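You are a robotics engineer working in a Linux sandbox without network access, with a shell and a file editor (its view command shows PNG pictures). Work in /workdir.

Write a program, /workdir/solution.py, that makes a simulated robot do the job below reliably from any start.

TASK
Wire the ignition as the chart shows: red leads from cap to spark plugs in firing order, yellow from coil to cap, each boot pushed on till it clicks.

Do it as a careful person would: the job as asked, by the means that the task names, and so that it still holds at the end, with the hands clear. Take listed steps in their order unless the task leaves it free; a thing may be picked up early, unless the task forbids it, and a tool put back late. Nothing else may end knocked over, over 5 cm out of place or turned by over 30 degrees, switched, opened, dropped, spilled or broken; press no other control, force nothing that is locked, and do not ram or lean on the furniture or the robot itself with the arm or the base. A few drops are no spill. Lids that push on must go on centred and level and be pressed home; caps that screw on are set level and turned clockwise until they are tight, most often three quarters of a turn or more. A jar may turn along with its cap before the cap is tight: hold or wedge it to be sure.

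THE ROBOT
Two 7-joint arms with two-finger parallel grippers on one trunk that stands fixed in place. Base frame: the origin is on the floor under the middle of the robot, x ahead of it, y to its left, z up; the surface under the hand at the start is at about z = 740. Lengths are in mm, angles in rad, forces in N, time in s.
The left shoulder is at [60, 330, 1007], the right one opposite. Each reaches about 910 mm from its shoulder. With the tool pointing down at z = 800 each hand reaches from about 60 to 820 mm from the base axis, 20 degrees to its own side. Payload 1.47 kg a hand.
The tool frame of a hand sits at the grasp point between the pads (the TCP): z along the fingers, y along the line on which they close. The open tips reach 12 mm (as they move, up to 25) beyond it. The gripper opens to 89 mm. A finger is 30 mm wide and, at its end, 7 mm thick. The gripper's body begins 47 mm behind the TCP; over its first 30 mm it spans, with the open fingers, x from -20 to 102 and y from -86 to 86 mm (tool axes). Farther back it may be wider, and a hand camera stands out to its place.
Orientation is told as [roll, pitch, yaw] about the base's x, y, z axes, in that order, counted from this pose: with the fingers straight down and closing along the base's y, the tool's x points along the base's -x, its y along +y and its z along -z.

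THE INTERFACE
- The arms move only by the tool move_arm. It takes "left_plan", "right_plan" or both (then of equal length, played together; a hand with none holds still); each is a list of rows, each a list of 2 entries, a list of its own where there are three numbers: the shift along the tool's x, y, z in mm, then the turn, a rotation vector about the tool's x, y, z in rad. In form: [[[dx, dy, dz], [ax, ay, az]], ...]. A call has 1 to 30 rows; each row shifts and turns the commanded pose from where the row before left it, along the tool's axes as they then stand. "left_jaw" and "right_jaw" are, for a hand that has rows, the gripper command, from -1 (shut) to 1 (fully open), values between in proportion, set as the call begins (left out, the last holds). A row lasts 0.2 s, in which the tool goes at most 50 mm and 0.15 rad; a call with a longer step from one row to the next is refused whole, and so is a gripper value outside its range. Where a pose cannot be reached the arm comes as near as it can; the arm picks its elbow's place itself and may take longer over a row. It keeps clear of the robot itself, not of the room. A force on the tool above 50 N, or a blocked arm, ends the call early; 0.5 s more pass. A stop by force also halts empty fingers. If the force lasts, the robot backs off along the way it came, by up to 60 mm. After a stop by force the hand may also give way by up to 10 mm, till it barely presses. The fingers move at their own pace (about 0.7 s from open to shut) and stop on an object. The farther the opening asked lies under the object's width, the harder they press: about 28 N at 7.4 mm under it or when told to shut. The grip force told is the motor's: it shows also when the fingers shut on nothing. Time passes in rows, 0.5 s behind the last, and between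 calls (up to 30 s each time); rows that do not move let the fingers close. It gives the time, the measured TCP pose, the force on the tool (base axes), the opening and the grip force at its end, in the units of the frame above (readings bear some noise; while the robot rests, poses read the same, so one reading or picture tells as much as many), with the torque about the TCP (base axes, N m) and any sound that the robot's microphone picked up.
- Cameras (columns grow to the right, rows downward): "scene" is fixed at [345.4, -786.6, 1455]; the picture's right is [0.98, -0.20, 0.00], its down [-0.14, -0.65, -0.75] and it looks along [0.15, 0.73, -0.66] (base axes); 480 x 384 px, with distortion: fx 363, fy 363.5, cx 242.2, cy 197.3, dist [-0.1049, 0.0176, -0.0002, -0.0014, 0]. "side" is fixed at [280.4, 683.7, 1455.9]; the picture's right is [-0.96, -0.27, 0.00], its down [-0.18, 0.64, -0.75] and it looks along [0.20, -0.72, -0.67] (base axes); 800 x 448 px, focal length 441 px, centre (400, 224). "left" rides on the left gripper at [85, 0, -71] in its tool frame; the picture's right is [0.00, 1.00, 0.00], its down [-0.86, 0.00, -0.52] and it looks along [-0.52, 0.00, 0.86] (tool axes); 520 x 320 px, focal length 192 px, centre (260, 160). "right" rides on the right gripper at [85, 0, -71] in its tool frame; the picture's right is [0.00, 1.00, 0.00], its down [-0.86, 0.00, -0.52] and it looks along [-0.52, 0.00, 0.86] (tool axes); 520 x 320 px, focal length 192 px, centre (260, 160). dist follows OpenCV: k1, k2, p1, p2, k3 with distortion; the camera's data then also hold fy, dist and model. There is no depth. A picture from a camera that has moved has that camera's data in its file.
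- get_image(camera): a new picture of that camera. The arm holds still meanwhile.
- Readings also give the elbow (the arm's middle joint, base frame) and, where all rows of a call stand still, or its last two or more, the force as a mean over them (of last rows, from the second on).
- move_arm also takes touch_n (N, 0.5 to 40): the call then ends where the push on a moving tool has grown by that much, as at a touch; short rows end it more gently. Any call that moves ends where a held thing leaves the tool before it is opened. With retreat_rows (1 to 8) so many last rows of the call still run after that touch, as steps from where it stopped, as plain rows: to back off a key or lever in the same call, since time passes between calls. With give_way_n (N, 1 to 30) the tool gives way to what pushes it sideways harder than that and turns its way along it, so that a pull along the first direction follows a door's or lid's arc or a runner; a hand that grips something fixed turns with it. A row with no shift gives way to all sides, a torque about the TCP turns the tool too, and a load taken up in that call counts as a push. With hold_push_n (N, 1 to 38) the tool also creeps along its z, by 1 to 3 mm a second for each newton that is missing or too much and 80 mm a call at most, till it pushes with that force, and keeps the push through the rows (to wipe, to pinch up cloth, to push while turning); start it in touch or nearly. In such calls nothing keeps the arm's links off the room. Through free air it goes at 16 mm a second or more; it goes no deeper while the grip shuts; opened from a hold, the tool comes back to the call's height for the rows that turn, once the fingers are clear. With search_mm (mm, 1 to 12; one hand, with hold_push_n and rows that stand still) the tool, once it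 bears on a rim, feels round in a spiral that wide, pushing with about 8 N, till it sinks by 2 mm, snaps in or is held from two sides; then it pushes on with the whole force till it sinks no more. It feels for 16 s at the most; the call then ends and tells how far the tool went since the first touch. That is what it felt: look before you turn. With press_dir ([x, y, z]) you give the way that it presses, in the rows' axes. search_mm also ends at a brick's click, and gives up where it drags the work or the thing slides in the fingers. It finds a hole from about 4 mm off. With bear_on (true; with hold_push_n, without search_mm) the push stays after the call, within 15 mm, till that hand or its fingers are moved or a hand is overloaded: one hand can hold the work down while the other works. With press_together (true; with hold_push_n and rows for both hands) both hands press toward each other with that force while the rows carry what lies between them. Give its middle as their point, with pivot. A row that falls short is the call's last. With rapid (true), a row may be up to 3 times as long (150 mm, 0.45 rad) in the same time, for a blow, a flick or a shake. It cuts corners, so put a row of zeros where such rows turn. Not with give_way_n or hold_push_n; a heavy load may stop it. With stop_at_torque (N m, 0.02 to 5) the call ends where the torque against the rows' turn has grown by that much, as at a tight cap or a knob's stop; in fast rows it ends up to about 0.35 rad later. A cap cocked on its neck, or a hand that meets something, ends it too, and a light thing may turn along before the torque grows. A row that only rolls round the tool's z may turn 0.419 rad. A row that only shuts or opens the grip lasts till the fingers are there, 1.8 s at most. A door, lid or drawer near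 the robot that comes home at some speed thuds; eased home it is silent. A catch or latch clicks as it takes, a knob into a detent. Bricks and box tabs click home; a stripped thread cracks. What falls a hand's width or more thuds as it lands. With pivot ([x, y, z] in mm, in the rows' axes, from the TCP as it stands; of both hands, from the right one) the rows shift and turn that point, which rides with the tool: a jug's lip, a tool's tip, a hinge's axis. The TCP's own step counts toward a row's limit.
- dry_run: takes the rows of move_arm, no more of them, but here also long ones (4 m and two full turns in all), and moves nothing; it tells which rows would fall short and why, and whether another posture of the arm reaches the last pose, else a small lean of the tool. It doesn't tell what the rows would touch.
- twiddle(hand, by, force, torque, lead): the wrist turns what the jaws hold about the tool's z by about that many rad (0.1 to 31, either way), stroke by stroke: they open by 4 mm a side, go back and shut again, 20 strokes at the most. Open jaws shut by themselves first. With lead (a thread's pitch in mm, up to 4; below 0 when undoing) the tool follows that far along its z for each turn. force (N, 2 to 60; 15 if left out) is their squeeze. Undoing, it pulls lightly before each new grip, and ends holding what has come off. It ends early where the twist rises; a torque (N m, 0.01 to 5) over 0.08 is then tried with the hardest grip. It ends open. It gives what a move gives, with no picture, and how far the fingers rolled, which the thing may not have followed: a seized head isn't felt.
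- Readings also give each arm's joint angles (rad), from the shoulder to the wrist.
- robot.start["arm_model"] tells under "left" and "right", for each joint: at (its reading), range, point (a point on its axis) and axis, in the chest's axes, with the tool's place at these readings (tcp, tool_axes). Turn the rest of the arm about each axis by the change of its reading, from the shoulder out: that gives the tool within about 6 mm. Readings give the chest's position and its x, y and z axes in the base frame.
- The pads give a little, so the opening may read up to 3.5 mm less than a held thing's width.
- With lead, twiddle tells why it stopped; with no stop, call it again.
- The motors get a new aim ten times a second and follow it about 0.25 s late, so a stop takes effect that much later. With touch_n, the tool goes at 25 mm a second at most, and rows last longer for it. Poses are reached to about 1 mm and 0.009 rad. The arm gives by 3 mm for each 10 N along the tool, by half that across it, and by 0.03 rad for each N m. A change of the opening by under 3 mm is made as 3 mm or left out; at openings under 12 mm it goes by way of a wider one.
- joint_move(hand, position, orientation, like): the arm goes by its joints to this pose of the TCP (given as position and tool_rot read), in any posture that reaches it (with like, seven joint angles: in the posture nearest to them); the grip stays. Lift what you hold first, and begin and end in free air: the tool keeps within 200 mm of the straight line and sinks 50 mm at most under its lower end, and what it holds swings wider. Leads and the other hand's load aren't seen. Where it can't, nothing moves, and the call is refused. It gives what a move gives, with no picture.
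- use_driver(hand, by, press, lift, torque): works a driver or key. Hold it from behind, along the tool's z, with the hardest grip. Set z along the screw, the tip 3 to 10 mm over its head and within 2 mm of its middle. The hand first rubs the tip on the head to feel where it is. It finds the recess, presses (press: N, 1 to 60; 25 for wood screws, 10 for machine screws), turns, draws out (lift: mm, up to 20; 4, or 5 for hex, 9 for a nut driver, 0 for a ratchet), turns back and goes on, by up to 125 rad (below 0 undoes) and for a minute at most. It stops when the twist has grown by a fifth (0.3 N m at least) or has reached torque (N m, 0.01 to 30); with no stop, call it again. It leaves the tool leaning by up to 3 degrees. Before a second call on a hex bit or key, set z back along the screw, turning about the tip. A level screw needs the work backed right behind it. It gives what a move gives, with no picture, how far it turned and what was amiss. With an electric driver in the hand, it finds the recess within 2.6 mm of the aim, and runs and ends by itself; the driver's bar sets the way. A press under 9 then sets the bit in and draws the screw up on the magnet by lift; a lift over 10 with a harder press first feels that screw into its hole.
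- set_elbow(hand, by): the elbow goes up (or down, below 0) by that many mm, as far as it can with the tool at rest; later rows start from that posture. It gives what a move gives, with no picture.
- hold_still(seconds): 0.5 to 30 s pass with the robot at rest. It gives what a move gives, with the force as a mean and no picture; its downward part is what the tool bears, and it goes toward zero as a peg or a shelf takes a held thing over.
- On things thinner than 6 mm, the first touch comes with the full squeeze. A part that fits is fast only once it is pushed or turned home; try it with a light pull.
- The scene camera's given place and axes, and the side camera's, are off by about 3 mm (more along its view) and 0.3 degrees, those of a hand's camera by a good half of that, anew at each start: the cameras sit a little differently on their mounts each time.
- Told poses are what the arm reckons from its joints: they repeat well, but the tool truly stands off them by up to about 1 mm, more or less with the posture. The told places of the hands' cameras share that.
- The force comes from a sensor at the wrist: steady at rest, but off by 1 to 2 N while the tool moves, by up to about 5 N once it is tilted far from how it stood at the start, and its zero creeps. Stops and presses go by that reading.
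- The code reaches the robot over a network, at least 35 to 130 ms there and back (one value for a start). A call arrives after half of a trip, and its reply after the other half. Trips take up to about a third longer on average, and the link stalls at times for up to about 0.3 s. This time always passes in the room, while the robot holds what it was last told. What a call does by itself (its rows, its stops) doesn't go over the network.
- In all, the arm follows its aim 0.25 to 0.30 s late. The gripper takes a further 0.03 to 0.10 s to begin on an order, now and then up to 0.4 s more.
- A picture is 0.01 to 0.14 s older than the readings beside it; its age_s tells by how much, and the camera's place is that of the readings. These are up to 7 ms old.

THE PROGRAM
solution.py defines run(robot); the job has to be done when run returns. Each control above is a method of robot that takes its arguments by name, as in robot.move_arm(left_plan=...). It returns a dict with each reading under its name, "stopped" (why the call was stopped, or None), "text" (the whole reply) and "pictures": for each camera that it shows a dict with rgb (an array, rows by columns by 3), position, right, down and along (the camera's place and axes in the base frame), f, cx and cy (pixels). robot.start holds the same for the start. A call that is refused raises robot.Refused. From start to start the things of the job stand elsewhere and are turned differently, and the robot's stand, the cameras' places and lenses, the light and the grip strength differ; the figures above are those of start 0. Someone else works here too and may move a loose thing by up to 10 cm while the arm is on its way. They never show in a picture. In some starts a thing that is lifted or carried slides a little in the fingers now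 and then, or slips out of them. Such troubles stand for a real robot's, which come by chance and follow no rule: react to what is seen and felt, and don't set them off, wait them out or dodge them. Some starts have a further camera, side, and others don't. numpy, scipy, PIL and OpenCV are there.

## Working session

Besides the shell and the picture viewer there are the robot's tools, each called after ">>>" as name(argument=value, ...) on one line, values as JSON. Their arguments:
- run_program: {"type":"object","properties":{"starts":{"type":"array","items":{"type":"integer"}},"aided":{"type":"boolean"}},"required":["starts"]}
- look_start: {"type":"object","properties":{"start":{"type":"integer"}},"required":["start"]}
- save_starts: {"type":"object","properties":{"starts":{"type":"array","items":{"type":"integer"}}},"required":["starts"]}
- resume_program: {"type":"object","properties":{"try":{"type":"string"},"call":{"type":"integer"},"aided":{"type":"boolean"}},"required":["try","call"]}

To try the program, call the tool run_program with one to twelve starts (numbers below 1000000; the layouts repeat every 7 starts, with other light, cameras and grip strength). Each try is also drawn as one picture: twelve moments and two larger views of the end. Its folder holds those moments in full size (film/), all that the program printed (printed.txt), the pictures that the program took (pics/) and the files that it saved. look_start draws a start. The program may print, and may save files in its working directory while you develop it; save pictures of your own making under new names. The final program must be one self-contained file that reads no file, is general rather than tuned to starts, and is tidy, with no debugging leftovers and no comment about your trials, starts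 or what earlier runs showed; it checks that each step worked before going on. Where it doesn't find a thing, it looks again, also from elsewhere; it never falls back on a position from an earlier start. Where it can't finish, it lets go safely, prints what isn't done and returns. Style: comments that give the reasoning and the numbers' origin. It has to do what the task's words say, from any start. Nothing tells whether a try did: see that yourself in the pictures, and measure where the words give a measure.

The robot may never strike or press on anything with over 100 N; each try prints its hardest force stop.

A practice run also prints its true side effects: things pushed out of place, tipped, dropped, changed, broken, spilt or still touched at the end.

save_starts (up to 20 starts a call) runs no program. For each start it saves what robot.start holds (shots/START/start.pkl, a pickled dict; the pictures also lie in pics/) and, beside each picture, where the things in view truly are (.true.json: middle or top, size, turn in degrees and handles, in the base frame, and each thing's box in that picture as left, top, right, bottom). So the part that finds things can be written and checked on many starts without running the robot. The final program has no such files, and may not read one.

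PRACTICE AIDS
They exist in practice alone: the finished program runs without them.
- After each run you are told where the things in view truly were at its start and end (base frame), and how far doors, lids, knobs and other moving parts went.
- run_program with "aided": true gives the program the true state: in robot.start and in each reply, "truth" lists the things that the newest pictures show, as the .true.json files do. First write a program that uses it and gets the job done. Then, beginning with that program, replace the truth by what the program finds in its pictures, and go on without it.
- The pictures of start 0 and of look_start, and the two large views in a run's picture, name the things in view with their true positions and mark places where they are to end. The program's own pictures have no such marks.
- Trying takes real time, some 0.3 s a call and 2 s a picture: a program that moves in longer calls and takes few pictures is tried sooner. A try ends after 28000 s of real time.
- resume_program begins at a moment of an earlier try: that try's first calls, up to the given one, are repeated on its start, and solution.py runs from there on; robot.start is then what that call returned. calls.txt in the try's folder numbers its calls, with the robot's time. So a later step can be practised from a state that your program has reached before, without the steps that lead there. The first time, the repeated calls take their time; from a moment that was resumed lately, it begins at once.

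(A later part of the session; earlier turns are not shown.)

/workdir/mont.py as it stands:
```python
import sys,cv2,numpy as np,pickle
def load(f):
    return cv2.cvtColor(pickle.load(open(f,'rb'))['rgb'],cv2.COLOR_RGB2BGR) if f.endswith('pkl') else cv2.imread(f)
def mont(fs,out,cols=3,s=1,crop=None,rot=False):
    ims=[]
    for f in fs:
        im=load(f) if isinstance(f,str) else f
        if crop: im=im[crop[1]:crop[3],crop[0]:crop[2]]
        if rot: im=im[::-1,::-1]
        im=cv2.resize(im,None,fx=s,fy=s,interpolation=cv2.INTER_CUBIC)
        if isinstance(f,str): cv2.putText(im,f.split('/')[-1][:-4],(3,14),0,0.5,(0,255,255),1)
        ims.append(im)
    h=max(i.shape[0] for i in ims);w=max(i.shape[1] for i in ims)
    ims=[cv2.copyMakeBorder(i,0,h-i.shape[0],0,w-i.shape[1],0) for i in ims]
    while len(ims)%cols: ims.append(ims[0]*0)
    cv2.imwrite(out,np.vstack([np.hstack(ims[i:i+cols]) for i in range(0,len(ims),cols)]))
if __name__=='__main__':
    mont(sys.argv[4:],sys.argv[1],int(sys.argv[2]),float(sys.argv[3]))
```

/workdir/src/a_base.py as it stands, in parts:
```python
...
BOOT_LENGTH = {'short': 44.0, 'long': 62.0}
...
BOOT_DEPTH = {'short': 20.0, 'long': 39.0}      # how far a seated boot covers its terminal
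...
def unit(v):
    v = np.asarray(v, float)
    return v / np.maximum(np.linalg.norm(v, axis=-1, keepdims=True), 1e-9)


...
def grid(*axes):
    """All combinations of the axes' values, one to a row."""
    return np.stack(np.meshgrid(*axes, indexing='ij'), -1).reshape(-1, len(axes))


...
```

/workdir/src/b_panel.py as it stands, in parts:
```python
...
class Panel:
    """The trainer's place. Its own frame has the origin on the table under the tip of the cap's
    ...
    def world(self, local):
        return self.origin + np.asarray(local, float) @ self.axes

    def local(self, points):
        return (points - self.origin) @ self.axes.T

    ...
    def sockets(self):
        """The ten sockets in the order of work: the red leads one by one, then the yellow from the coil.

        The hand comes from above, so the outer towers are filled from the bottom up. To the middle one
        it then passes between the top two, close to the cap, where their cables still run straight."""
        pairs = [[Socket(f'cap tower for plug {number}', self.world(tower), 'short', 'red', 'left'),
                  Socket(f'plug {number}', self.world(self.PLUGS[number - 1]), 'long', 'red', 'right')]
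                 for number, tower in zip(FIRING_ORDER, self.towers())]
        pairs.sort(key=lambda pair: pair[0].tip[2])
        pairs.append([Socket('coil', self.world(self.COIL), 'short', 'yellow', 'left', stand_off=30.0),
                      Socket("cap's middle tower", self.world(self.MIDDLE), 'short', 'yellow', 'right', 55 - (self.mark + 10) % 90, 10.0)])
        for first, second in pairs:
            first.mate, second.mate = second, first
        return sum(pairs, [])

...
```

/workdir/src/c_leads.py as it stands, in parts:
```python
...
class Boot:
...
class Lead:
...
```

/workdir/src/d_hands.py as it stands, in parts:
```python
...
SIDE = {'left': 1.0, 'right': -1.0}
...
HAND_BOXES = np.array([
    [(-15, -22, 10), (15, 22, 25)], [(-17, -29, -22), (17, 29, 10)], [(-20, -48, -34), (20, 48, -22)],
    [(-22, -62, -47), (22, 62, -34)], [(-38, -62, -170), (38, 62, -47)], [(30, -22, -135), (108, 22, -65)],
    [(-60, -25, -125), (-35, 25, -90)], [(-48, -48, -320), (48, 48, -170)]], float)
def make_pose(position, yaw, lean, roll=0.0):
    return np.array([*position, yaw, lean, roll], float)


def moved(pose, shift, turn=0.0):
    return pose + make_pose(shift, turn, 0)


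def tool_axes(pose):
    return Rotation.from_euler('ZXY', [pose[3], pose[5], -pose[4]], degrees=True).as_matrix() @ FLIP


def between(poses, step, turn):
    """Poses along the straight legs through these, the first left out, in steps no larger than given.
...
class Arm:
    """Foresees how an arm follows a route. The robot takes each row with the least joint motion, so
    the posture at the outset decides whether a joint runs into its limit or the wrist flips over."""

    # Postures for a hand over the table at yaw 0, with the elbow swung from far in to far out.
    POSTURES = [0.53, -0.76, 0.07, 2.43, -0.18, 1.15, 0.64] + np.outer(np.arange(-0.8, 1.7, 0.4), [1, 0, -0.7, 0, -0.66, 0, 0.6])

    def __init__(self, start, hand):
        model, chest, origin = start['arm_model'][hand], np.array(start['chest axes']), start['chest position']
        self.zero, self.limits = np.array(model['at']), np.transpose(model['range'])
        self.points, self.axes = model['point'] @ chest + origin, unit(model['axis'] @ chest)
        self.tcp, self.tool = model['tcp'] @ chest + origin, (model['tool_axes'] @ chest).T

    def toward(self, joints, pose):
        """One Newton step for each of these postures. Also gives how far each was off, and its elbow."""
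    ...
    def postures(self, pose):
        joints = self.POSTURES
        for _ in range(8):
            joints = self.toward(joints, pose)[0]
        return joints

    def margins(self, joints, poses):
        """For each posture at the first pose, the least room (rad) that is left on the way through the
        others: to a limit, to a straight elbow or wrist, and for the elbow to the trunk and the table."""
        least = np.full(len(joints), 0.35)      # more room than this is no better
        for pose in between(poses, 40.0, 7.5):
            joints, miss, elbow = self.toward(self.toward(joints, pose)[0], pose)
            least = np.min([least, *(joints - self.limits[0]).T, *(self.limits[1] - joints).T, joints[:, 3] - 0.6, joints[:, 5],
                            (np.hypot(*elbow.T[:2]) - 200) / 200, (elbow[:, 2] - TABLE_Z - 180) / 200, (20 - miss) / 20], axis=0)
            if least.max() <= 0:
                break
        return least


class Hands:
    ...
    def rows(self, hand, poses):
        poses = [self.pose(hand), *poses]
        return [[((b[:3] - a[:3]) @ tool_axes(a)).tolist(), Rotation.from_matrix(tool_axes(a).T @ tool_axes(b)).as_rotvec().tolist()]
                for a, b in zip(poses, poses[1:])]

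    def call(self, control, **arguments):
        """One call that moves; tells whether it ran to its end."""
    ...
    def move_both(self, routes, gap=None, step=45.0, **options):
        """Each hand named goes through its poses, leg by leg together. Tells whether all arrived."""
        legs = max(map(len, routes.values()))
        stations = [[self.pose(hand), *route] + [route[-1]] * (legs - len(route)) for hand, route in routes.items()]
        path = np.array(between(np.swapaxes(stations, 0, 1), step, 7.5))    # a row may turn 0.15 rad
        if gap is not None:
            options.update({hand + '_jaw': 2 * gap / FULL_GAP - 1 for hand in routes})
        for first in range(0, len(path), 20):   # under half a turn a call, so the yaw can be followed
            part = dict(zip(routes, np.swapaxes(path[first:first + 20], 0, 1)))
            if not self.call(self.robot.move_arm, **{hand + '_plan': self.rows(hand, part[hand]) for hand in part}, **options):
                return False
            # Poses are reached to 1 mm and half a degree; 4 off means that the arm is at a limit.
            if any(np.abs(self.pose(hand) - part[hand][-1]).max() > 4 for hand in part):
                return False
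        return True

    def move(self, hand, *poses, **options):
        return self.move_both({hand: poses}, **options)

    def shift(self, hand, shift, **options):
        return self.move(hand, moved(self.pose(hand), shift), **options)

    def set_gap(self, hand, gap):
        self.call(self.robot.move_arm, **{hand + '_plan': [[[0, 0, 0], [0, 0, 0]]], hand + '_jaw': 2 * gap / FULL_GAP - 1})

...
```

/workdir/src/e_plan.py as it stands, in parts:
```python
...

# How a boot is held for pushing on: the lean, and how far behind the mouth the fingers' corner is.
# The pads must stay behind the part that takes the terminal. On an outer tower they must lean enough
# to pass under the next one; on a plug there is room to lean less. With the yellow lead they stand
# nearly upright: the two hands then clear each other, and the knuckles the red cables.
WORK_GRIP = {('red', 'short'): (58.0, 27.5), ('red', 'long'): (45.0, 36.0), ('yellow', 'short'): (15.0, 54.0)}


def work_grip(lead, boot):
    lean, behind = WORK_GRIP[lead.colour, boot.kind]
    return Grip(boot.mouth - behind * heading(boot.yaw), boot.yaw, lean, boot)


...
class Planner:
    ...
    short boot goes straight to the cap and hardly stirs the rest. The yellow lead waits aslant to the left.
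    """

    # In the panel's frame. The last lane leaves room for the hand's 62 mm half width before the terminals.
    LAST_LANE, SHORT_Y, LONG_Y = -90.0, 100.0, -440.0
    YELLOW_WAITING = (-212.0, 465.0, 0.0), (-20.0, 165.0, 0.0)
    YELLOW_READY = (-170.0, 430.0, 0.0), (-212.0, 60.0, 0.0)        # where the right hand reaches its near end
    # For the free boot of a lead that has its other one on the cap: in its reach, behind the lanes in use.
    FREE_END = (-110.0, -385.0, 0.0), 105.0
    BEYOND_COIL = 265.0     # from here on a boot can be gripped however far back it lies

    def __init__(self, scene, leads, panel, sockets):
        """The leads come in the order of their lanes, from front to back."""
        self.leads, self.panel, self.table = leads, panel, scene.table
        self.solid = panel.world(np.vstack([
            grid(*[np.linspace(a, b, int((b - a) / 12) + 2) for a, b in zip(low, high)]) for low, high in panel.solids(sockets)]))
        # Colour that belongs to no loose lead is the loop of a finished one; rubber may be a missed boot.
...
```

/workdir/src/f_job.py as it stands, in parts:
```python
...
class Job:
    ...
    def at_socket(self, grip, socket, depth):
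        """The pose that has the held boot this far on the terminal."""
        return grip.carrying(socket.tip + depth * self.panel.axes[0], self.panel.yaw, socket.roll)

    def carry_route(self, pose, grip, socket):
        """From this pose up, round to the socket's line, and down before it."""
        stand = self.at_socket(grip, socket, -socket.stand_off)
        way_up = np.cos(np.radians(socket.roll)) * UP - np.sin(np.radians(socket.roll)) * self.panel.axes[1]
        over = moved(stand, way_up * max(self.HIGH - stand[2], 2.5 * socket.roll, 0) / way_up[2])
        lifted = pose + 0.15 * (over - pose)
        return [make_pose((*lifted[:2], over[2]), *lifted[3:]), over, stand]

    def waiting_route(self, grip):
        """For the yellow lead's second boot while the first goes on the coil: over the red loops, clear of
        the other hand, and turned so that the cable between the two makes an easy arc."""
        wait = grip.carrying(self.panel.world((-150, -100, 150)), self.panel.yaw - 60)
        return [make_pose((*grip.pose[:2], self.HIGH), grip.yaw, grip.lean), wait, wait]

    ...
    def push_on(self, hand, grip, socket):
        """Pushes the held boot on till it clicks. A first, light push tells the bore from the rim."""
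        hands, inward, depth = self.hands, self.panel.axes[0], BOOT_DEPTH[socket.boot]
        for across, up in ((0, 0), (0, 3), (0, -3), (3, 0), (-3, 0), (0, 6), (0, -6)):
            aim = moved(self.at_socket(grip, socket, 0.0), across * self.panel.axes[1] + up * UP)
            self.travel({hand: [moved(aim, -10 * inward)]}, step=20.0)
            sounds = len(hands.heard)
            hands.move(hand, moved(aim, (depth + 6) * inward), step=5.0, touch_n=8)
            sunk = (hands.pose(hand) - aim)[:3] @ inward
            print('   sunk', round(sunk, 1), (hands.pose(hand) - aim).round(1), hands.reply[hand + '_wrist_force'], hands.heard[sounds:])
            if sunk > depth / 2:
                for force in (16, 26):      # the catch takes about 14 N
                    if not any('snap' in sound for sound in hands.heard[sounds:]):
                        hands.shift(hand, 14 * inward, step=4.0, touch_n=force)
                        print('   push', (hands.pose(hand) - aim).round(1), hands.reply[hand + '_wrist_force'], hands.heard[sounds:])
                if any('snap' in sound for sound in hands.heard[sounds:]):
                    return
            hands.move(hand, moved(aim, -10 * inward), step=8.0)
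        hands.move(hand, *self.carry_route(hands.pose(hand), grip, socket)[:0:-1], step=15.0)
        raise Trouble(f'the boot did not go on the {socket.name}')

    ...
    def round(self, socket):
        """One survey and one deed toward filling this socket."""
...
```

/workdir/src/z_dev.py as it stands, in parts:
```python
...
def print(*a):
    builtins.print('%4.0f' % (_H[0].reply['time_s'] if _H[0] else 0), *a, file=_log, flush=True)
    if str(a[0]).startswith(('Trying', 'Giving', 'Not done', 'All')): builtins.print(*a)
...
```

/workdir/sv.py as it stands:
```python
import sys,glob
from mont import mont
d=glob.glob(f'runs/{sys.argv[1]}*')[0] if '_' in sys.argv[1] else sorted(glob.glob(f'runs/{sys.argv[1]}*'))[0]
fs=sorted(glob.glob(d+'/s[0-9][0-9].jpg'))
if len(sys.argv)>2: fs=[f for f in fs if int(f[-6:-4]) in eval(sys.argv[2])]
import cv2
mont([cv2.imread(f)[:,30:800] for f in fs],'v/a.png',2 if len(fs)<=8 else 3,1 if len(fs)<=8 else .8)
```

>>> run_program(starts=[0,2], aided=true)

```text
start 0: the program ran to its end; ended at 392 s after 244 calls; force stops 0; side effects: none; picture: runs/015_start0/film.png
truly, at the start (base frame, mm): red plug lead middle [321.0, 55.0, 745.0]; short boot middle [326.0, 315.0, 750.0], turned 179.0 degrees; long boot middle [315.0, -214.0, 749.0], turned -1.0 degrees; red plug lead middle [376.0, -128.0, 745.0]; short boot middle [380.0, 132.0, 750.0], turned 179.0 degrees; long boot middle [372.0, -397.0, 749.0], turned -1.0 degrees; red plug lead middle [530.0, 45.0, 745.0]; short boot middle [528.0, 305.0, 750.0], turned 179.0 degrees; long boot middle [529.0, -225.0, 749.0], turned 0.0 degrees; red plug lead middle [489.0, -101.0, 745.0]; short boot middle [549.0, 151.0, 750.0], turned -29.0 degrees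; long boot middle [432.0, -364.0, 749.0], turned 168.0 degrees; yellow coil lead middle [579.0, 119.0, 745.0]; short boot middle [613.0, 301.0, 750.0], turned -9.0 degrees; short boot middle [546.0, -63.0, 750.0], turned 167.0 degrees
truly, at the end (base frame, mm): red plug lead middle [331.0, -134.0, 745.0]; short boot middle [332.0, 126.0, 750.0], turned 180.0 degrees; long boot middle [332.0, -403.0, 749.0], turned 1.0 degrees; red plug lead middle [370.0, -142.0, 745.0]; short boot middle [379.0, 118.0, 750.0], turned 177.0 degrees; long boot middle [378.0, -411.0, 749.0], turned 3.0 degrees; red plug lead middle [436.0, -152.0, 757.0]; short boot middle [570.0, 11.0, 788.0], turned 58.0 degrees; long boot middle [449.0, -404.0, 751.0], turned -153.0 degrees; red plug lead middle [423.0, -133.0, 745.0]; short boot middle [423.0, 127.0, 750.0], turned -17.0 degrees; long boot middle [422.0, -402.0, 752.0], turned -150.0 degrees; yellow coil lead middle [444.0, 338.0, 745.0]; short boot middle [343.0, 493.0, 750.0], turned 33.0 degrees; short boot middle [545.0, 183.0, 750.0], turned -147.0 degrees
Trying again: the lead for the plug 4 cannot be gripped
Trying again: the lead for the plug 4 cannot be gripped
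Trying again: the lead for the plug 4 cannot be gripped
Trying again: the lead for the plug 4 cannot be gripped
Trying again: the lead for the plug 4 cannot be gripped
Trying again: the lead for the plug 4 cannot be gripped
Trying again: the lead for the plug 4 cannot be gripped
Trying again: the lead for the plug 4 cannot be gripped
Trying again: the lead for the plug 4 cannot be gripped
Trying again: the lead for the plug 4 cannot be gripped
Trying again: the lead for the plug 4 cannot be gripped
Giving up: the lead for the plug 4 cannot be gripped
Not done: no boot on the plug 4
Not done: no boot on the cap tower for plug 2
Not done: no boot on the plug 2
Not done: no boot on the cap tower for plug 3
Not done: no boot on the plug 3
Not done: no boot on the cap tower for plug 1
Not done: no boot on the plug 1
Not done: no boot on the coil
Not done: no boot on the cap's middle tower

start 2: the program ran to its end; ended at 478 s after 308 calls; force stops 1, the hardest at 50 N; side effects: none; picture: runs/015_start2/film.png
truly, at the start (base frame, mm): red plug lead middle [330.0, 72.0, 745.0]; short boot middle [339.0, 332.0, 750.0], turned 178.0 degrees; long boot middle [321.0, -197.0, 749.0], turned -2.0 degrees; red plug lead middle [364.0, -95.0, 745.0]; short boot middle [364.0, 165.0, 750.0], turned 180.0 degrees; long boot middle [364.0, -364.0, 749.0], turned 0.0 degrees; red plug lead middle [413.0, 31.0, 745.0]; short boot middle [386.0, 289.0, 750.0], turned -174.0 degrees; long boot middle [441.0, -237.0, 749.0], turned 6.0 degrees; red plug lead middle [537.0, -104.0, 747.0]; short boot middle [451.0, 139.0, 750.0], turned -141.0 degrees; long boot middle [557.0, -368.0, 749.0], turned -5.0 degrees; yellow coil lead middle [531.0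, 82.0, 745.0]; short boot middle [575.0, 262.0, 750.0], turned 168.0 degrees; short boot middle [473.0, -93.0, 750.0], turned -21.0 degrees
truly, at the end (base frame, mm): red plug lead middle [335.0, -135.0, 745.0]; short boot middle [330.0, 125.0, 750.0], turned -178.0 degrees; long boot middle [331.0, -404.0, 749.0], turned -1.0 degrees; red plug lead middle [378.0, -131.0, 745.0]; short boot middle [378.0, 129.0, 750.0], turned 179.0 degrees; long boot middle [377.0, -400.0, 749.0], turned -1.0 degrees; red plug lead middle [422.0, -136.0, 745.0]; short boot middle [422.0, 124.0, 750.0], turned -179.0 degrees; long boot middle [415.0, -405.0, 749.0], turned 3.0 degrees; red plug lead middle [435.0, -161.0, 757.0]; short boot middle [569.0, 10.0, 787.0], turned 115.0 degrees; long boot middle [446.0, -413.0, 749.0], turned 17.0 degrees; yellow coil lead middle [444.0, 337.0, 745.0]; short boot middle [346.0, 493.0, 750.0], turned 33.0 degrees; short boot middle [541.0, 179.0, 750.0], turned -151.0 degrees
Trying again: a finger landed on something
Trying again: a finger landed on something
Trying again: the lead for the plug 4 cannot be gripped
Trying again: the lead for the plug 4 cannot be gripped
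Trying again: a finger landed on something
Trying again: the lead for the plug 4 cannot be gripped
Trying again: the lead for the plug 4 cannot be gripped
Trying again: the lead for the plug 4 cannot be gripped
Trying again: the lead for the plug 4 cannot be gripped
Trying again: the lead for the plug 4 cannot be gripped
Trying again: the lead for the plug 4 cannot be gripped
Trying again: the lead for the plug 4 cannot be gripped
Giving up: the lead for the plug 4 cannot be gripped
Not done: no boot on the plug 4
Not done: no boot on the cap tower for plug 2
Not done: no boot on the plug 2
Not done: no boot on the cap tower for plug 3
Not done: no boot on the plug 3
Not done: no boot on the cap tower for plug 1
Not done: no boot on the plug 1
Not done: no boot on the coil
Not done: no boot on the cap's middle tower
```

```bash
cd /workdir && cat > lg.sh <<'E'
#!/bin/sh
# lg.sh RUN FROM TO
awk -v a=${2:-0} -v b=${3:-9999} '$1>=a && $1<=b' runs/$1*/log.txt | sed 's/stopped in row [0-9]* //; s/the force on the tool changed by as much as was asked; the commanded pose now lies on the row.s line, as far along as the tool got/touch/; s/np.float64//g; s/array//g' | cut -c1-${4:-215}
E
chmod +x lg.sh; ./lg.sh 015_start0 195 300; echo; ./lg.sh 015_start2 150 400 | grep -v SURVEY;  python3 sv.py 015_start0 '[11,12,13,14]'
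```

```text
 195 SURVEY 10 r-3 L(333,-406,-90) S(331,126,90) | r-4 S(377,118,90) L(379,-415,-91) | r-5 L(427,-418,-88) S(426,116,89) | r-6 S(465,303,95) L(532,-225,-84) | y-6 S(611,302,75) S(546,-65,-101)
 198       joint_move left [0.51, -0.77, 0.09, 2.44, -0.16, 1.15, 0.63]
 200       joint_move right [0.88, -0.76, -0.16, 2.42, -0.4, 1.22, 0.84]
 203 drag  left red long [ 532. -225.] by Hook None [ 538. -161.] 0 58.0 [ 467. -161.  766.    0.   58.    0.]
 218 SURVEY 11 r-3 S(331,126,90) L(334,-407,-90) | r-4 S(378,118,88) L(380,-415,-91) | r-5 L(427,-419,-88) S(426,115,86) | r3 S(466,304,91) L(497,-223,-78) | y-6 S(611,302,77) S(546,-65,-100)
 224 drag  right red long [ 497. -223.] by Grip None [ 478. -131.] 100 0.0 [ 470. -320.  766.   90.    0.    0.]
 238 SURVEY 12 r-5 S(331,125,90) L(334,-407,-91) | r-5 L(380,-416,-92) S(378,118,90) | r-6 S(427,115,88) L(428,-419,-89) | r2 L(472,-415,-89) S(466,118,91) | y-6 S(546,-65,-100) S(611,301,76)
 243 drag  left yellow short [611. 301.] by Grip short [612. 305.] 76 0.0 [343. 493. 768. 123.   0.   0.]
 258 SURVEY 13 r-4 L(334,-407,-91) S(331,126,90) | r-4 L(380,-416,-92) S(377,117,90) | r-5 L(427,-419,-88) S(427,116,88) | r-5 S(466,119,90) L(473,-415,-89) | y2 S(509,159,-65) S(342,491,118)
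 261       joint_move left [0.5, -0.75, 0.09, 2.43, -0.16, 1.15, 0.63]
 264 plug [('left', 'cap tower for plug 4', ([466., 119., 750.]), 90)]
 271       held [ 19.1   0.1 -17.3] tilt 90
 271    ahead [((40.6), (40.625), 13.2)]
 274       held [ 18.8   0.  -16.9] tilt 90
 274    later 40.125 13.2
 280    sunk 14.7 [14.7 -0.6 -0.4 -0.2 -0.1  0.4] [1.0, -0.1, -0.3] []
 282       stop (left hand): touch snap
 282    push [20.2 -0.2 -0.8 -0.2 -0.1  0.5] [6.4, -2.9, -3.0] ['snap']
 285       OFF left [482.8  10.2 899.8  -0.1  57.9   0.5] [-4.8  0.1  0.6  0.3  0.1 -0.2] [0.38, 0.1, 0.47, 2.37, -1.75, 0.74, 2.31] [0.2, 0.4, 1.2]
 288 SURVEY 14 r-4 L(333,-407,-90) S(330,125,90) | r-5 S(378,117,88) L(380,-416,-91) | r-6 L(428,-419,-86) S(426,115,87) | y-6 S(509,159,-68) S(342,491,117) | r2 L(471,-406,-62)
 288       no reach right [ 465. -396.  769.  -62.   45.    0.] [ 557. -258.  824.    0.   45.    0.] 0.03
 288       no reach left [ 465. -396.  769.  -62.   45.    0.] [ 557. -258.  824.    0.   45.    0.] 0.02
 292 drag  right red long [ 471. -406.] by Grip long [ 473. -410.] -62 0.0 [ 451. -364.  768.  -75.    0.    0.]

 156 drag  left red short [490. 114.] by Grip short [490. 118.] 90 0.0 [468. 129. 768.  90.   0.   0.]
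 171       joint_move left [0.14, -0.81, 0.34, 2.43, 0.1, 1.14, 0.4]
 174 drag  left yellow short [569. 263.] by Grip short [570. 267.] 74 0.0 [345. 494. 768. 123.   0.   0.]
 195 drag  left red short [418. 115.] by Grip None [417.  61.] -92 0.0 [423.  71. 766. -90.   0.   0.]
 211       joint_move right [0.51, -0.76, 0.09, 2.44, -0.16, 1.14, 0.63]
 214 drag  right red long [ 495. -256.] by Grip long [ 495. -256.] 90 55.0 [ 468. -427.  770.   90.   55.    0.]
 233 drag  left red short [453. 117.] by Grip None [454.  31.] -85 0.0 [468.  39. 766. -90.   0.   0.]
 251 drag  left yellow short [436.  70.] by Grip None [435. 172.] 97 0.0 [517. 224. 766. 123.   0.   0.]
 270 drag  left yellow short [382. 461.] by Grip short [380. 465.] 115 0.0 [345. 494. 768. 123.   0.   0.]
 286       joint_move left [0.51, -0.76, 0.09, 2.43, -0.16, 1.15, 0.63]
 289 plug [('left', 'cap tower for plug 4', ([482., 127., 750.]), 84)]
 297       held [ 17.6  -0.3 -16.8] tilt 97
 297    ahead [((39.4), (39.125), 12.7)]
 300       held [ 18.6  -0.3 -17. ] tilt 98
 300    later 39.375 12.7
 306    sunk 15.5 [15.5 -0.3 -3.1  0.3 -0.7  0.3] [-0.7, -0.9, -0.4] []
 307    push [17.  -0.5 -2.9  0.4 -1.   0.5] [-1.1, 0.2, 0.3] []
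 309       stop None snap
 309       OFF left [561.8  10.3 804.2   0.3  57.    0.5] [-10.1  -0.1  -0.4  -0.1   0.    0.4] [0.36, 0.5, 0.39, 2.14, -2.04, 0.8, 2.45] [-17.0, 5.5, 6.8]
 309    push [20.9 -0.6 -3.3  0.3 -1.   0.9] [-17.0, 5.5, 6.8] ['snap']
 312       stop (left hand): the force on the tool passed its limit at 50 N (the readings are from after the stop); the commanded pose is now the measured one None
 314       no reach right [ 465. -384.  769.  -60.   45.    0.] [ 555. -258.  824.   -0.   45.    0.] 0.03
 314       no reach left [ 465. -384.  769.  -60.   45.    0.] [ 555. -258.  824.   -0.   45.    0.] 0.03
 319 drag  right red long [ 471. -394.] by Grip long [ 473. -397.] -60 0.0 [ 449. -364.  768.  -75.    0.    0.]
 335 drag  right red long [ 447. -367.] by Grip long [ 449. -371.] -64 0.0 [ 449. -364.  768.  -75.    0.    0.]
 340 Trying again: a finger landed on something
 348       joint_move right [0.09, -0.86, 0.13, 2.49, 0.03, 1.12, 0.18]
 350 drag  right red long [ 445. -366.] by Grip long [ 447. -369.] -62 0.0 [ 449. -364.  768.  -75.    0.    0.]
 355 Trying again: a finger landed on something
 360 Trying again: the lead for the plug 4 cannot be gripped
 364 Trying again: the lead for the plug 4 cannot be gripped
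 366       no reach left [ 446. -371.  766.  -62.    0.    0.] [ 449. -364.  768.  -75.    0.    0.] 0.01
 372 drag  right red long [ 445. -368.] by Grip long [ 446. -371.] 118 0.0 [ 449. -364.  768.  105.    0.    0.]
 377 Trying again: a finger landed on something
 383       no reach left [ 447. -371.  766.  -61.    0.    0.] [ 449. -364.  768.  -75.    0.    0.] 0.02
 390 drag  right red long [ 445. -367.] by Grip long [ 447. -371.] 119 0.0 [ 449. -364.  768.  105.    0.    0.]
 393       OFF right [ 448.7 -367.7  766.   119.2    0.     0. ] [ 3.5  0.8  2.1  0.1 -0.3 -0.3] [0.65, 0.21, -0.7, 2.53, 0.3, 0.46, -2.4] [1.8, 1.4, 3.9]
```

View /workdir/v/a.png

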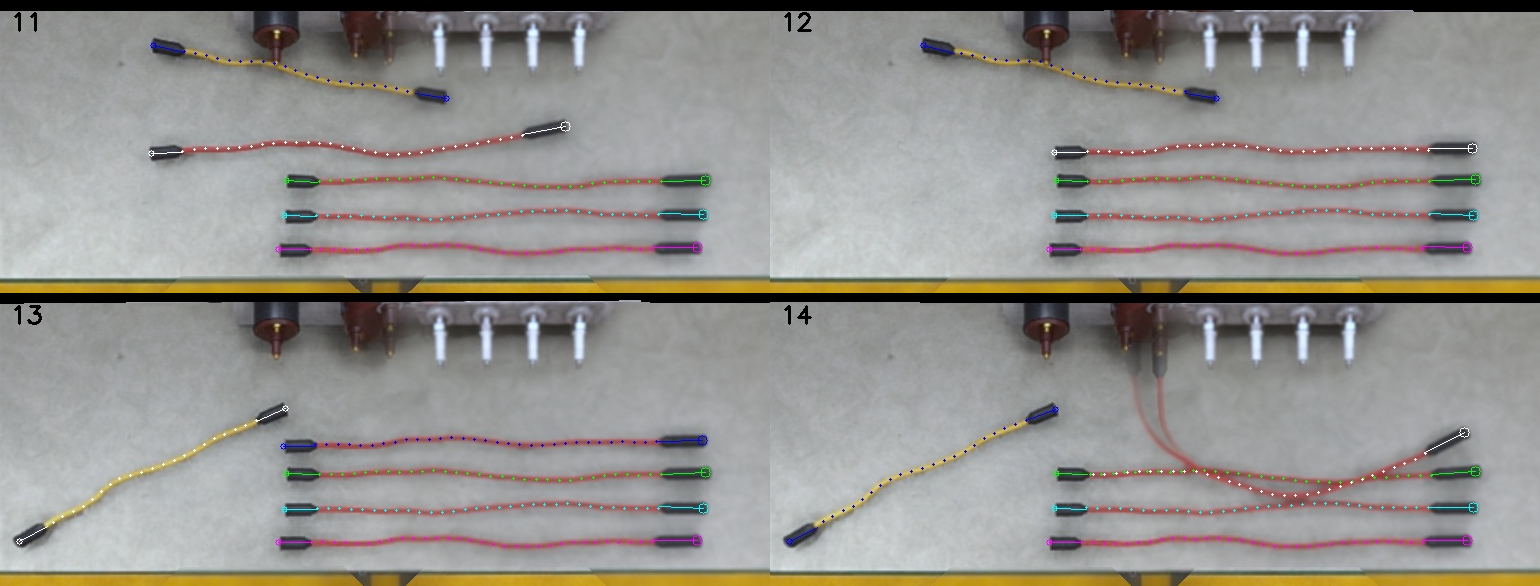

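```bash
cd /workdir && cat > t11.py <<'E'
from dev import *
np.set_printoptions(precision=2,suppress=True,linewidth=190)
st=pickle.load(open('shots/0/start.pkl','rb'));A={h:Arm(st,h) for h in SIDE}
home = {h: make_pose((355, 170 * s, 1090), 0, 22) for h, s in SIDE.items()}
if __name__=='__main__':
  a=A['right'];q0=np.array([[0.53, -0.76, 0.07, 2.43, -0.18, 1.15, 0.64]])
  for way,n in((-1,3),(1,9)):
    q=q0.copy();d=np.array([1,0,-.7,0,-.66,0,.6])*way
    for i in range(n):
        for k in range(10):
            p=q;q=q+unit(d)*.05
            for _ in range(3): q,_,e=a.toward(q,home['right'])
            d=(q-p)[0]
        print(way,q[0],e[0].round())
E
python3 t11.py
```

```text
-1 [ 0.21 -0.8   0.29  2.44  0.05  1.13  0.44] [-116. -352. 1246.]
-1 [-0.1  -0.9   0.49  2.43  0.29  1.18  0.22] [-137. -285. 1226.]
-1 [-0.4  -1.05  0.63  2.41  0.53  1.28  0.  ] [-142. -211. 1190.]
1 [ 0.87 -0.77 -0.15  2.42 -0.39  1.21  0.83] [ -41. -462. 1254.]
1 [ 1.21 -0.83 -0.36  2.4  -0.59  1.32  1.01] [  13. -507. 1242.]
1 [ 1.54 -0.94 -0.53  2.37 -0.78  1.49  1.19] [  81. -541. 1216.]
1 [ 1.86 -1.11 -0.62  2.34 -0.95  1.72  1.35] [ 160. -555. 1175.]
1 [ 2.17 -1.31 -0.63  2.31 -1.09  1.99  1.5 ] [ 239. -538. 1123.]
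1 [ 2.46 -1.51 -0.57  2.28 -1.21  2.29  1.63] [ 303. -490. 1070.]
1 [ 2.77 -1.67 -0.44  2.25 -1.32  2.59  1.74] [ 344. -417. 1026.]
1 [ 3.05 -1.77 -0.28  2.23 -1.4   2.87  1.84] [ 357. -341.  997.]
1 [ 2.82 -1.69 -0.42  2.25 -1.33  2.64  1.76] [ 348. -404. 1020.]
```

```bash
cd /workdir && python3 - <<'E'
s=open('src/d_hands.py').read()
s=s.replace("""    POSTURES = [0.53, -0.76, 0.07, 2.43, -0.18, 1.15, 0.64] + np.outer(np.arange(-0.8, 1.7, 0.4), [1, 0, -0.7, 0, -0.66, 0, 0.6])""","""    POSTURES = np.linspace([-0.1, -0.9, 0.5, 2.4, 0.3, 1.2, 0.2], [2.2, -1.3, -0.6, 2.3, -1.1, 2.0, 1.5], 8)""")
s=s.replace("joints[:, 3] - 0.6, joints[:, 5],","joints[:, 3] - 0.6, 0.1 + abs(joints[:, 5]) / 3,")
s=s.replace('''        others: to a limit, to a straight elbow or wrist, and for the elbow to the trunk and the table."""''','''        others: to a limit, to a straight elbow, and for the elbow to the trunk and the table. A straight
        wrist counts as little room, since it makes the outcome unsure."""''')
s=s.replace('''            if not self.call(self.robot.move_arm, **{hand + '_plan': self.rows(hand, part[hand]) for hand in part}, **options):
                return False
            # Poses are reached to 1 mm and half a degree; 4 off means that the arm is at a limit.
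            if any(np.abs(self.pose(hand) - part[hand][-1]).max() > 4 for hand in part):
                return False
        return True
''','''            if not self.play(part, options):
                # An arm that merely lags, or was strained as it began, gets a second call to catch up.
                rest = between([np.array([self.pose(hand) for hand in part]), path[first:first + 20][-1]], step, 7.5)
                if self.reply['stopped'] or 'touch_n' in options or len(rest) > 3 or not self.play(dict(zip(part, np.swapaxes(rest, 0, 1))), options):
                    return False
        return True

    def play(self, paths, options):
        """Poses are reached to 1 mm and half a degree; 4 off means that the arm is held up or at a limit."""
        return (self.call(self.robot.move_arm, **{hand + '_plan': self.rows(hand, path) for hand, path in paths.items()}, **options)
                and all(np.abs(self.pose(hand) - path[-1]).max() < 4 for hand, path in paths.items()))
''')
s=s.replace('''    def set_gap(self''','''    def press(self, hand, shift, force):
        """Pushes that way, with this force at most, and eases off again."""
        goal = moved(self.pose(hand), shift)
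        self.move(hand, goal, step=4.0, touch_n=force)
        if not self.reply['stopped']:           # the arm has given way, and would lunge on once it lets go
            self.shift(hand, (self.pose(hand) - goal)[:3], touch_n=40)

    def set_gap(self''')
open('src/d_hands.py','w').write(s)

s=open('src/b_panel.py').read()
s=s.replace('''        pairs.sort(key=lambda pair: pair[0].tip[2])
''','''        pairs.sort(key=lambda pair: pair[0].tip[2])
        # The fingers clear the middle tower when it stands 47 degrees off their way to the lowest one.
        _, left, up = self.MIDDLE - self.local(pairs[0][0].tip)
        slant = np.degrees(np.arctan2(left, up))
        pairs[0][0].roll = np.copysign(47, slant) - slant
''')
open('src/b_panel.py','w').write(s)

s=open('src/e_plan.py').read()
a=s.index("# How a boot is held for pushing on"); b=s.index("def work_grip")
s=s[:a]+'''# How a boot is held for pushing on: the lean, and how far behind the mouth the fingers' corner is.
# The pads stay behind the part that takes the terminal, and the lean keeps the camera off the panel.
# With the yellow lead it is less: the two hands then clear each other, and the knuckles the red cables.
WORK_GRIP = {('red', 'short'): (30.0, 38.0), ('red', 'long'): (30.0, 43.0), ('yellow', 'short'): (15.0, 54.0)}


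'''+s[b:]
s=s.replace("(-110.0, -385.0, 0.0), 105.0","(-85.0, -405.0, 0.0), 112.0")
open('src/e_plan.py','w').write(s)
s=open('src/f_job.py').read()
s=s.replace("hands.shift(hand, 14 * inward, step=4.0, touch_n=force)","hands.press(hand, 12 * inward, force)")
open('src/f_job.py','w').write(s)
E
cat > t12.py <<'E'
from t11 import *
J=Job(type('R',(),{'start':st}));P=J.panel=Panel(559,25,0,740,22);J.sockets=P.sockets()
print([(s.name,round(s.roll)) for s in J.sockets])
def row(h,col,k,x,y,yaw,si,wait=False):
    g=work_grip(Lead(col,[],0,0),Boot(k,np.array([x,y,749.3]),yaw,.5,{}));s=J.sockets[si]
    r=g.route+(J.waiting_route(g) if wait else []);r=r+J.carry_route(r[-1],g,s)+[J.at_socket(g,s,BOOT_DEPTH[s.boot]+10)]
    t=time.time();m=A[h].margins(A[h].postures(home[h]),[home[h]]+r)
    # clearance to cylinders
    pts=[]
    def cyl(tip,x0,x1,rad):
        a=np.radians(np.arange(0,360,20));pts.append(P.world((np.array(tip)+np.stack([np.zeros(18),rad*np.cos(a),rad*np.sin(a)],-1))[None]+np.arange(x0,x1,2.)[:,None,None]*[1,0,0]).reshape(-1,3))
    for i,o in enumerate(J.sockets):
        if o is s: continue
        tip=P.local(o.tip);cyl(tip,0,40,7 if o.boot=='short' else 6)
        if i<si: d=BOOT_DEPTH[o.boot];L=BOOT_LENGTH[o.boot];cyl(tip,d-L+7,d,9.5);cyl(tip,d-L+3,d-L+7,6);cyl(tip,d-L-60,d-L+3,3.5)
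    cyl(P.MIDDLE,37,88,55);cyl(P.COIL,30,82,25);pts.append(P.world(grid([88.],np.arange(-336,188,5.),np.arange(0,151,5.))));pts.append(P.world(grid([48.],np.arange(-314,-84,5.),np.arange(40,91,5.))))
    pts=np.vstack(pts);out=[]
    for dep in (0,4):
        pose=J.at_socket(g,s,BOOT_DEPTH[s.boot]+dep);loc=(pts-pose[:3])@tool_axes(pose);B=HAND_BOXES.copy();B[:3,0,1]+=5;B[:3,1,1]-=5
        d=np.linalg.norm(np.maximum(np.maximum(B[:,0]-loc[:,None],loc[:,None]-B[:,1]),0),axis=-1).min(0);out.append(d.round())
    print(h[0],k[0],x,yaw,s.name[-7:],m,'%.2f'%(time.time()-t),*[o.astype(int)[:6] for o in out])
for x,si in((470,0),(424,2),(378,4),(332,6)):
    for h in SIDE: row(h,'red','short',x,125,90,si)
row('left','red','short',332,125,105,6)
for x,y,yaw,si in((471,-406,-62,1),(414,-360,-84,3),(371,-385,-77,5),(320,-386,-100,7)): row('right','red','long',x,y,yaw,si)
row('left','yellow','short',389,455,84,8);row('right','yellow','short',347,85,-96,9,1);row('right','yellow','short',380,120,-80,9,1)
E
python3 t12.py
```

```text
[('cap tower for plug 4', 25), ('plug 4', 0), ('cap tower for plug 2', 0), ('plug 2', 0), ('cap tower for plug 3', 0), ('plug 3', 0), ('cap tower for plug 1', 0), ('plug 1', 0), ('coil', 0), ("cap's middle tower", 23)]
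l s 470 90  plug 4 [-0.53 -0.27  0.33  0.35  0.17 -0.1  -2.21 -0.3 ] 0.05 [ 6  0 11 15 21 33] [ 6  0  7 11 19 30]
r s 470 90  plug 4 [-20.74  -4.1   -2.31  -0.28 -40.2    0.29   0.19  -0.18] 0.05 [ 6  0 11 15 21 33] [ 6  0  7 11 19 30]
l s 424 90  plug 2 [-0.66 -0.33  0.23  0.2   0.17 -0.06 -1.39  0.01] 0.06 [11  4 11 16 24 42] [11  4  7 12 22 40]
r s 424 90  plug 2 [ 0.05 -0.17 -0.43 -7.96 -3.16  0.06  0.18 -0.16] 0.05 [11  4 11 16 24 42] [11  4  7 12 22 40]
l s 378 90  plug 3 [-0.65 -0.39  0.18  0.26  0.23  0.   -7.59  0.  ] 0.05 [13 18 25 36 49 69] [12 17 23 34 47 67]
r s 378 90  plug 3 [ 0.14  0.14 -0.06 -4.29  0.    0.31  0.22 -0.17] 0.05 [13 18 25 36 49 69] [12 17 23 34 47 67]
l s 332 90  plug 1 [-0.49 -0.38  0.1   0.24  0.22  0.09 -0.21  0.  ] 0.05 [18 23 47 56 59 87] [14 19 44 55 59 85]
r s 332 90  plug 1 [ 0.13  0.14 -0.23 -5.63 -1.95  0.17  0.25 -0.16] 0.06 [18 23 47 56 59 87] [14 19 44 55 59 85]
l s 332 105  plug 1 [-0.62 -0.42  0.    0.15  0.22  0.05 -0.28  0.  ] 0.06 [18 23 47 56 59 87] [14 19 44 55 59 85]
r l 471 -62 plug 4 [-0.11 -0.2   0.06  0.05  0.11  0.25  0.35  0.34] 0.03 [33 27 38 48 61 60] [31 27 36 46 59 57]
r l 414 -84 plug 2 [ -0.35 -27.51   0.15   0.15   0.12   0.24   0.35   0.32] 0.04 [33 27 38 48 61 60] [31 27 36 46 59 57]
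r l 371 -77 plug 3 [-0.3   0.04  0.11  0.13  0.1  -0.15  0.35  0.35] 0.04 [30 23 27 35 38 60] [30 23 25 35 38 57]
r l 320 -100 plug 1 [-0.42 -0.03  0.19  0.19  0.15  0.13  0.18  0.08] 0.05 [30 23 27 15 16 60] [30 23 25 15 16 57]
l s 389 84 coil [-0.09  0.23  0.22  0.21  0.11  0.35  0.35  0.34] 0.05 [36 37 47 44 46 32] [32 33 44 44 43 30]
r s 347 -96 e tower [ -0.72  -0.52   0.     0.16  -0.04  -0.33 -12.03 -11.05] 0.06 [ 8  0  5 16 24 38] [ 7  0  5 16 24 35]
r s 380 -80 e tower [ -0.68  -3.14   0.15   0.1   -0.09  -0.37 -18.86 -15.25] 0.06 [ 8  0  5 16 24 38] [ 7  0  5 16 24 35]
```

```bash
cd /workdir && ls && wc -l src/*.py && cat mk.sh && cat src/a_base.py
```

```text
__pycache__
bed.py
dev.py
exp1.py
exp10.py
exp11.py
exp2.py
exp3.py
exp4.py
exp5.py
exp6.py
exp7.py
exp8.py
exp9.py
geo.py
kin.py
lg.sh
lib0.py
lib1.py
mk.sh
mont.py
old
pics
runs
shots
solution.py
src
start0
sv.py
t1.py
t10.py
t11.py
t12.py
t2.py
t3.py
t4.py
t5.py
t6.py
t7.py
t8.py
t9.py
tri.py
v
  129 src/a_base.py
  168 src/b_panel.py
  246 src/c_leads.py
  190 src/d_hands.py
  273 src/e_plan.py
  344 src/f_job.py
   66 src/z_dev.py
 1416 total
#!/bin/sh
cd /workdir; if [ "$1" = final ]; then cat src/[a-y]_*.py > solution.py; else cat src/[a-z]_*.py > solution.py; fi; python3 -m py_compile solution.py && wc -l solution.py
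"""Wires the ignition trainer: four red leads from cap to plugs, the yellow one from cap to coil.

The chart reads "Firing order 1-3-4-2, clockwise from the white mark. Long boots go on the plugs."
The hand cameras find the panel and trace the leads on the table. Boots that lie badly are first
dragged into the open. Then one boot at a time is gripped from above and behind and pushed on
until it clicks. Lengths are in mm, forces in N and angles in degrees, in the base frame.
"""
import itertools
from collections import Counter
from contextlib import suppress
from dataclasses import dataclass
from functools import cached_property

import cv2
import numpy as np
from scipy.optimize import linear_sum_assignment, minimize
from scipy.spatial import cKDTree
from scipy.spatial.transform import Rotation

FIRING_ORDER = (1, 3, 4, 2)
TABLE_Z = 740.0                                 # from the robot's description; grips feel for it
UP = np.array([0.0, 0.0, 1.0])

# Sizes of the leads, measured on the parts. A boot is a tube with a 9 mm cone toward its cable.
BOOT_LENGTH = {'short': 44.0, 'long': 62.0}
BOOT_RADIUS = {'short': 9.5, 'long': 9.0}
BOOT_DEPTH = {'short': 20.0, 'long': 39.0}      # how far a seated boot covers its terminal
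CONE = 9.0
CABLE_RADIUS = 3.5
CABLE_LENGTH = {'red': 481.0, 'yellow': 331.0}  # what shows between the two boots


class Trouble(Exception):
    """A step that could not be done; the message says which."""


def unit(v):
    v = np.asarray(v, float)
    return v / np.maximum(np.linalg.norm(v, axis=-1, keepdims=True), 1e-9)


def heading(yaw):
    """Level unit vector(s) at this yaw."""
    a = np.radians(yaw)
    return np.stack([np.cos(a), np.sin(a), np.zeros_like(a)], -1)


def yaw_of(v):
    return np.degrees(np.arctan2(v[..., 1], v[..., 0]))


def wrap(angle):
    return (angle + 180.0) % 360.0 - 180.0


def grid(*axes):
    """All combinations of the axes' values, one to a row."""
    return np.stack(np.meshgrid(*axes, indexing='ij'), -1).reshape(-1, len(axes))


def blur(image, sigma):
    return cv2.GaussianBlur(image, (0, 0), sigma)


def lookup(image, u, v, outside=0.0):
    """Bilinear values of an image at any array of pixel places."""
    count = u.size
    places = np.zeros((2, -(-count // 1024) * 1024), np.float32)    # remap takes no very long rows
    places[0, :count], places[1, :count] = u.ravel(), v.ravel()
    values = cv2.remap(image, places[0].reshape(-1, 1024), places[1].reshape(-1, 1024),
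                       cv2.INTER_LINEAR, borderValue=(outside,) * 4)
    return values.reshape((-1,) + image.shape[2:])[:count].reshape(u.shape + image.shape[2:])


# ---------------------------------------------------------------------------------- pictures

class View:
    """A hand camera's picture, with colours taken relative to the table's own."""

    FINGER_ROW = 176        # the finger tips reach up to this row of the picture

    def __init__(self, picture, side_shift=0.0):
        self.axes = np.array([picture['right'], picture['down'], picture['along']], float)
        self.position = np.array(picture['position'], float) + side_shift * self.axes[0]
        self.f = picture['f']
        self.centre = np.array([picture['cx'], picture['cy']]) - 0.5
        rgb = np.asarray(picture['rgb'], np.float32)
        self.width = rgb.shape[1]
        spots = grid(np.arange(310, 600, 8.0), np.arange(-500, 500, 8.0), [TABLE_Z])
        spots = spots[self.sees(spots)]
        table = self.at(rgb, spots) if len(spots) > 50 else rgb[:self.FINGER_ROW].reshape(-1, 3)
        self.rgb = rgb / np.maximum(np.median(table, axis=0), 1).astype(np.float32)

    def project(self, points):
        local = (points - self.position) @ self.axes.T
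        pixel = self.f * local[..., :2] / np.maximum(local[..., 2:], 1.0) + self.centre
        return pixel[..., 0], pixel[..., 1]

    def ray(self, u, v):
        return unit(np.append((np.array([u, v]) - self.centre) / self.f, 1.0) @ self.axes)

    def at(self, image, points, outside=0.0):
        return lookup(image, *self.project(points), outside)

    def sees(self, points):
        """Which points lie in the picture and not behind its fingers."""
        return self.shows(*self.project(points))

    def shows(self, u, v):
        # The half-shut fingers fill a wedge that is 96 pixels wide at their tips.
        beside = (np.abs(u - self.centre[0]) > 48 + v - self.FINGER_ROW) & (v < 270)
        return (u > 1) & (u < self.width - 2) & (v > 1) & ((v < self.FINGER_ROW) | beside)


def camera_side_shift(pictures):
    """How far a hand camera sits to the right of its told place, from where the fingers mirror.

    Of pictures from different poses the brightest value of each pixel is kept, which wipes out
    dark things behind the fingers. The rows used show the pads, about 108 mm from the lens.
    """
    red = np.max([np.asarray(p['rgb'], np.float32)[180:215, :, 0] for p in pictures], axis=0)
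    edges = np.abs(cv2.Sobel(blur(red, 1.0), cv2.CV_32F, 1, 0))
    rows, offsets = np.meshgrid(np.arange(edges.shape[0]), np.arange(10, 60, 0.5))
    middle = pictures[0]['cx'] - 0.5
    shifts = np.arange(-12, 12, 0.1)
    match = [np.sum(lookup(edges, middle + s - offsets, rows) * lookup(edges, middle + s + offsets, rows))
             for s in shifts]
    return -shifts[np.argmax(match)] * 108.0 / pictures[0]['f']
```

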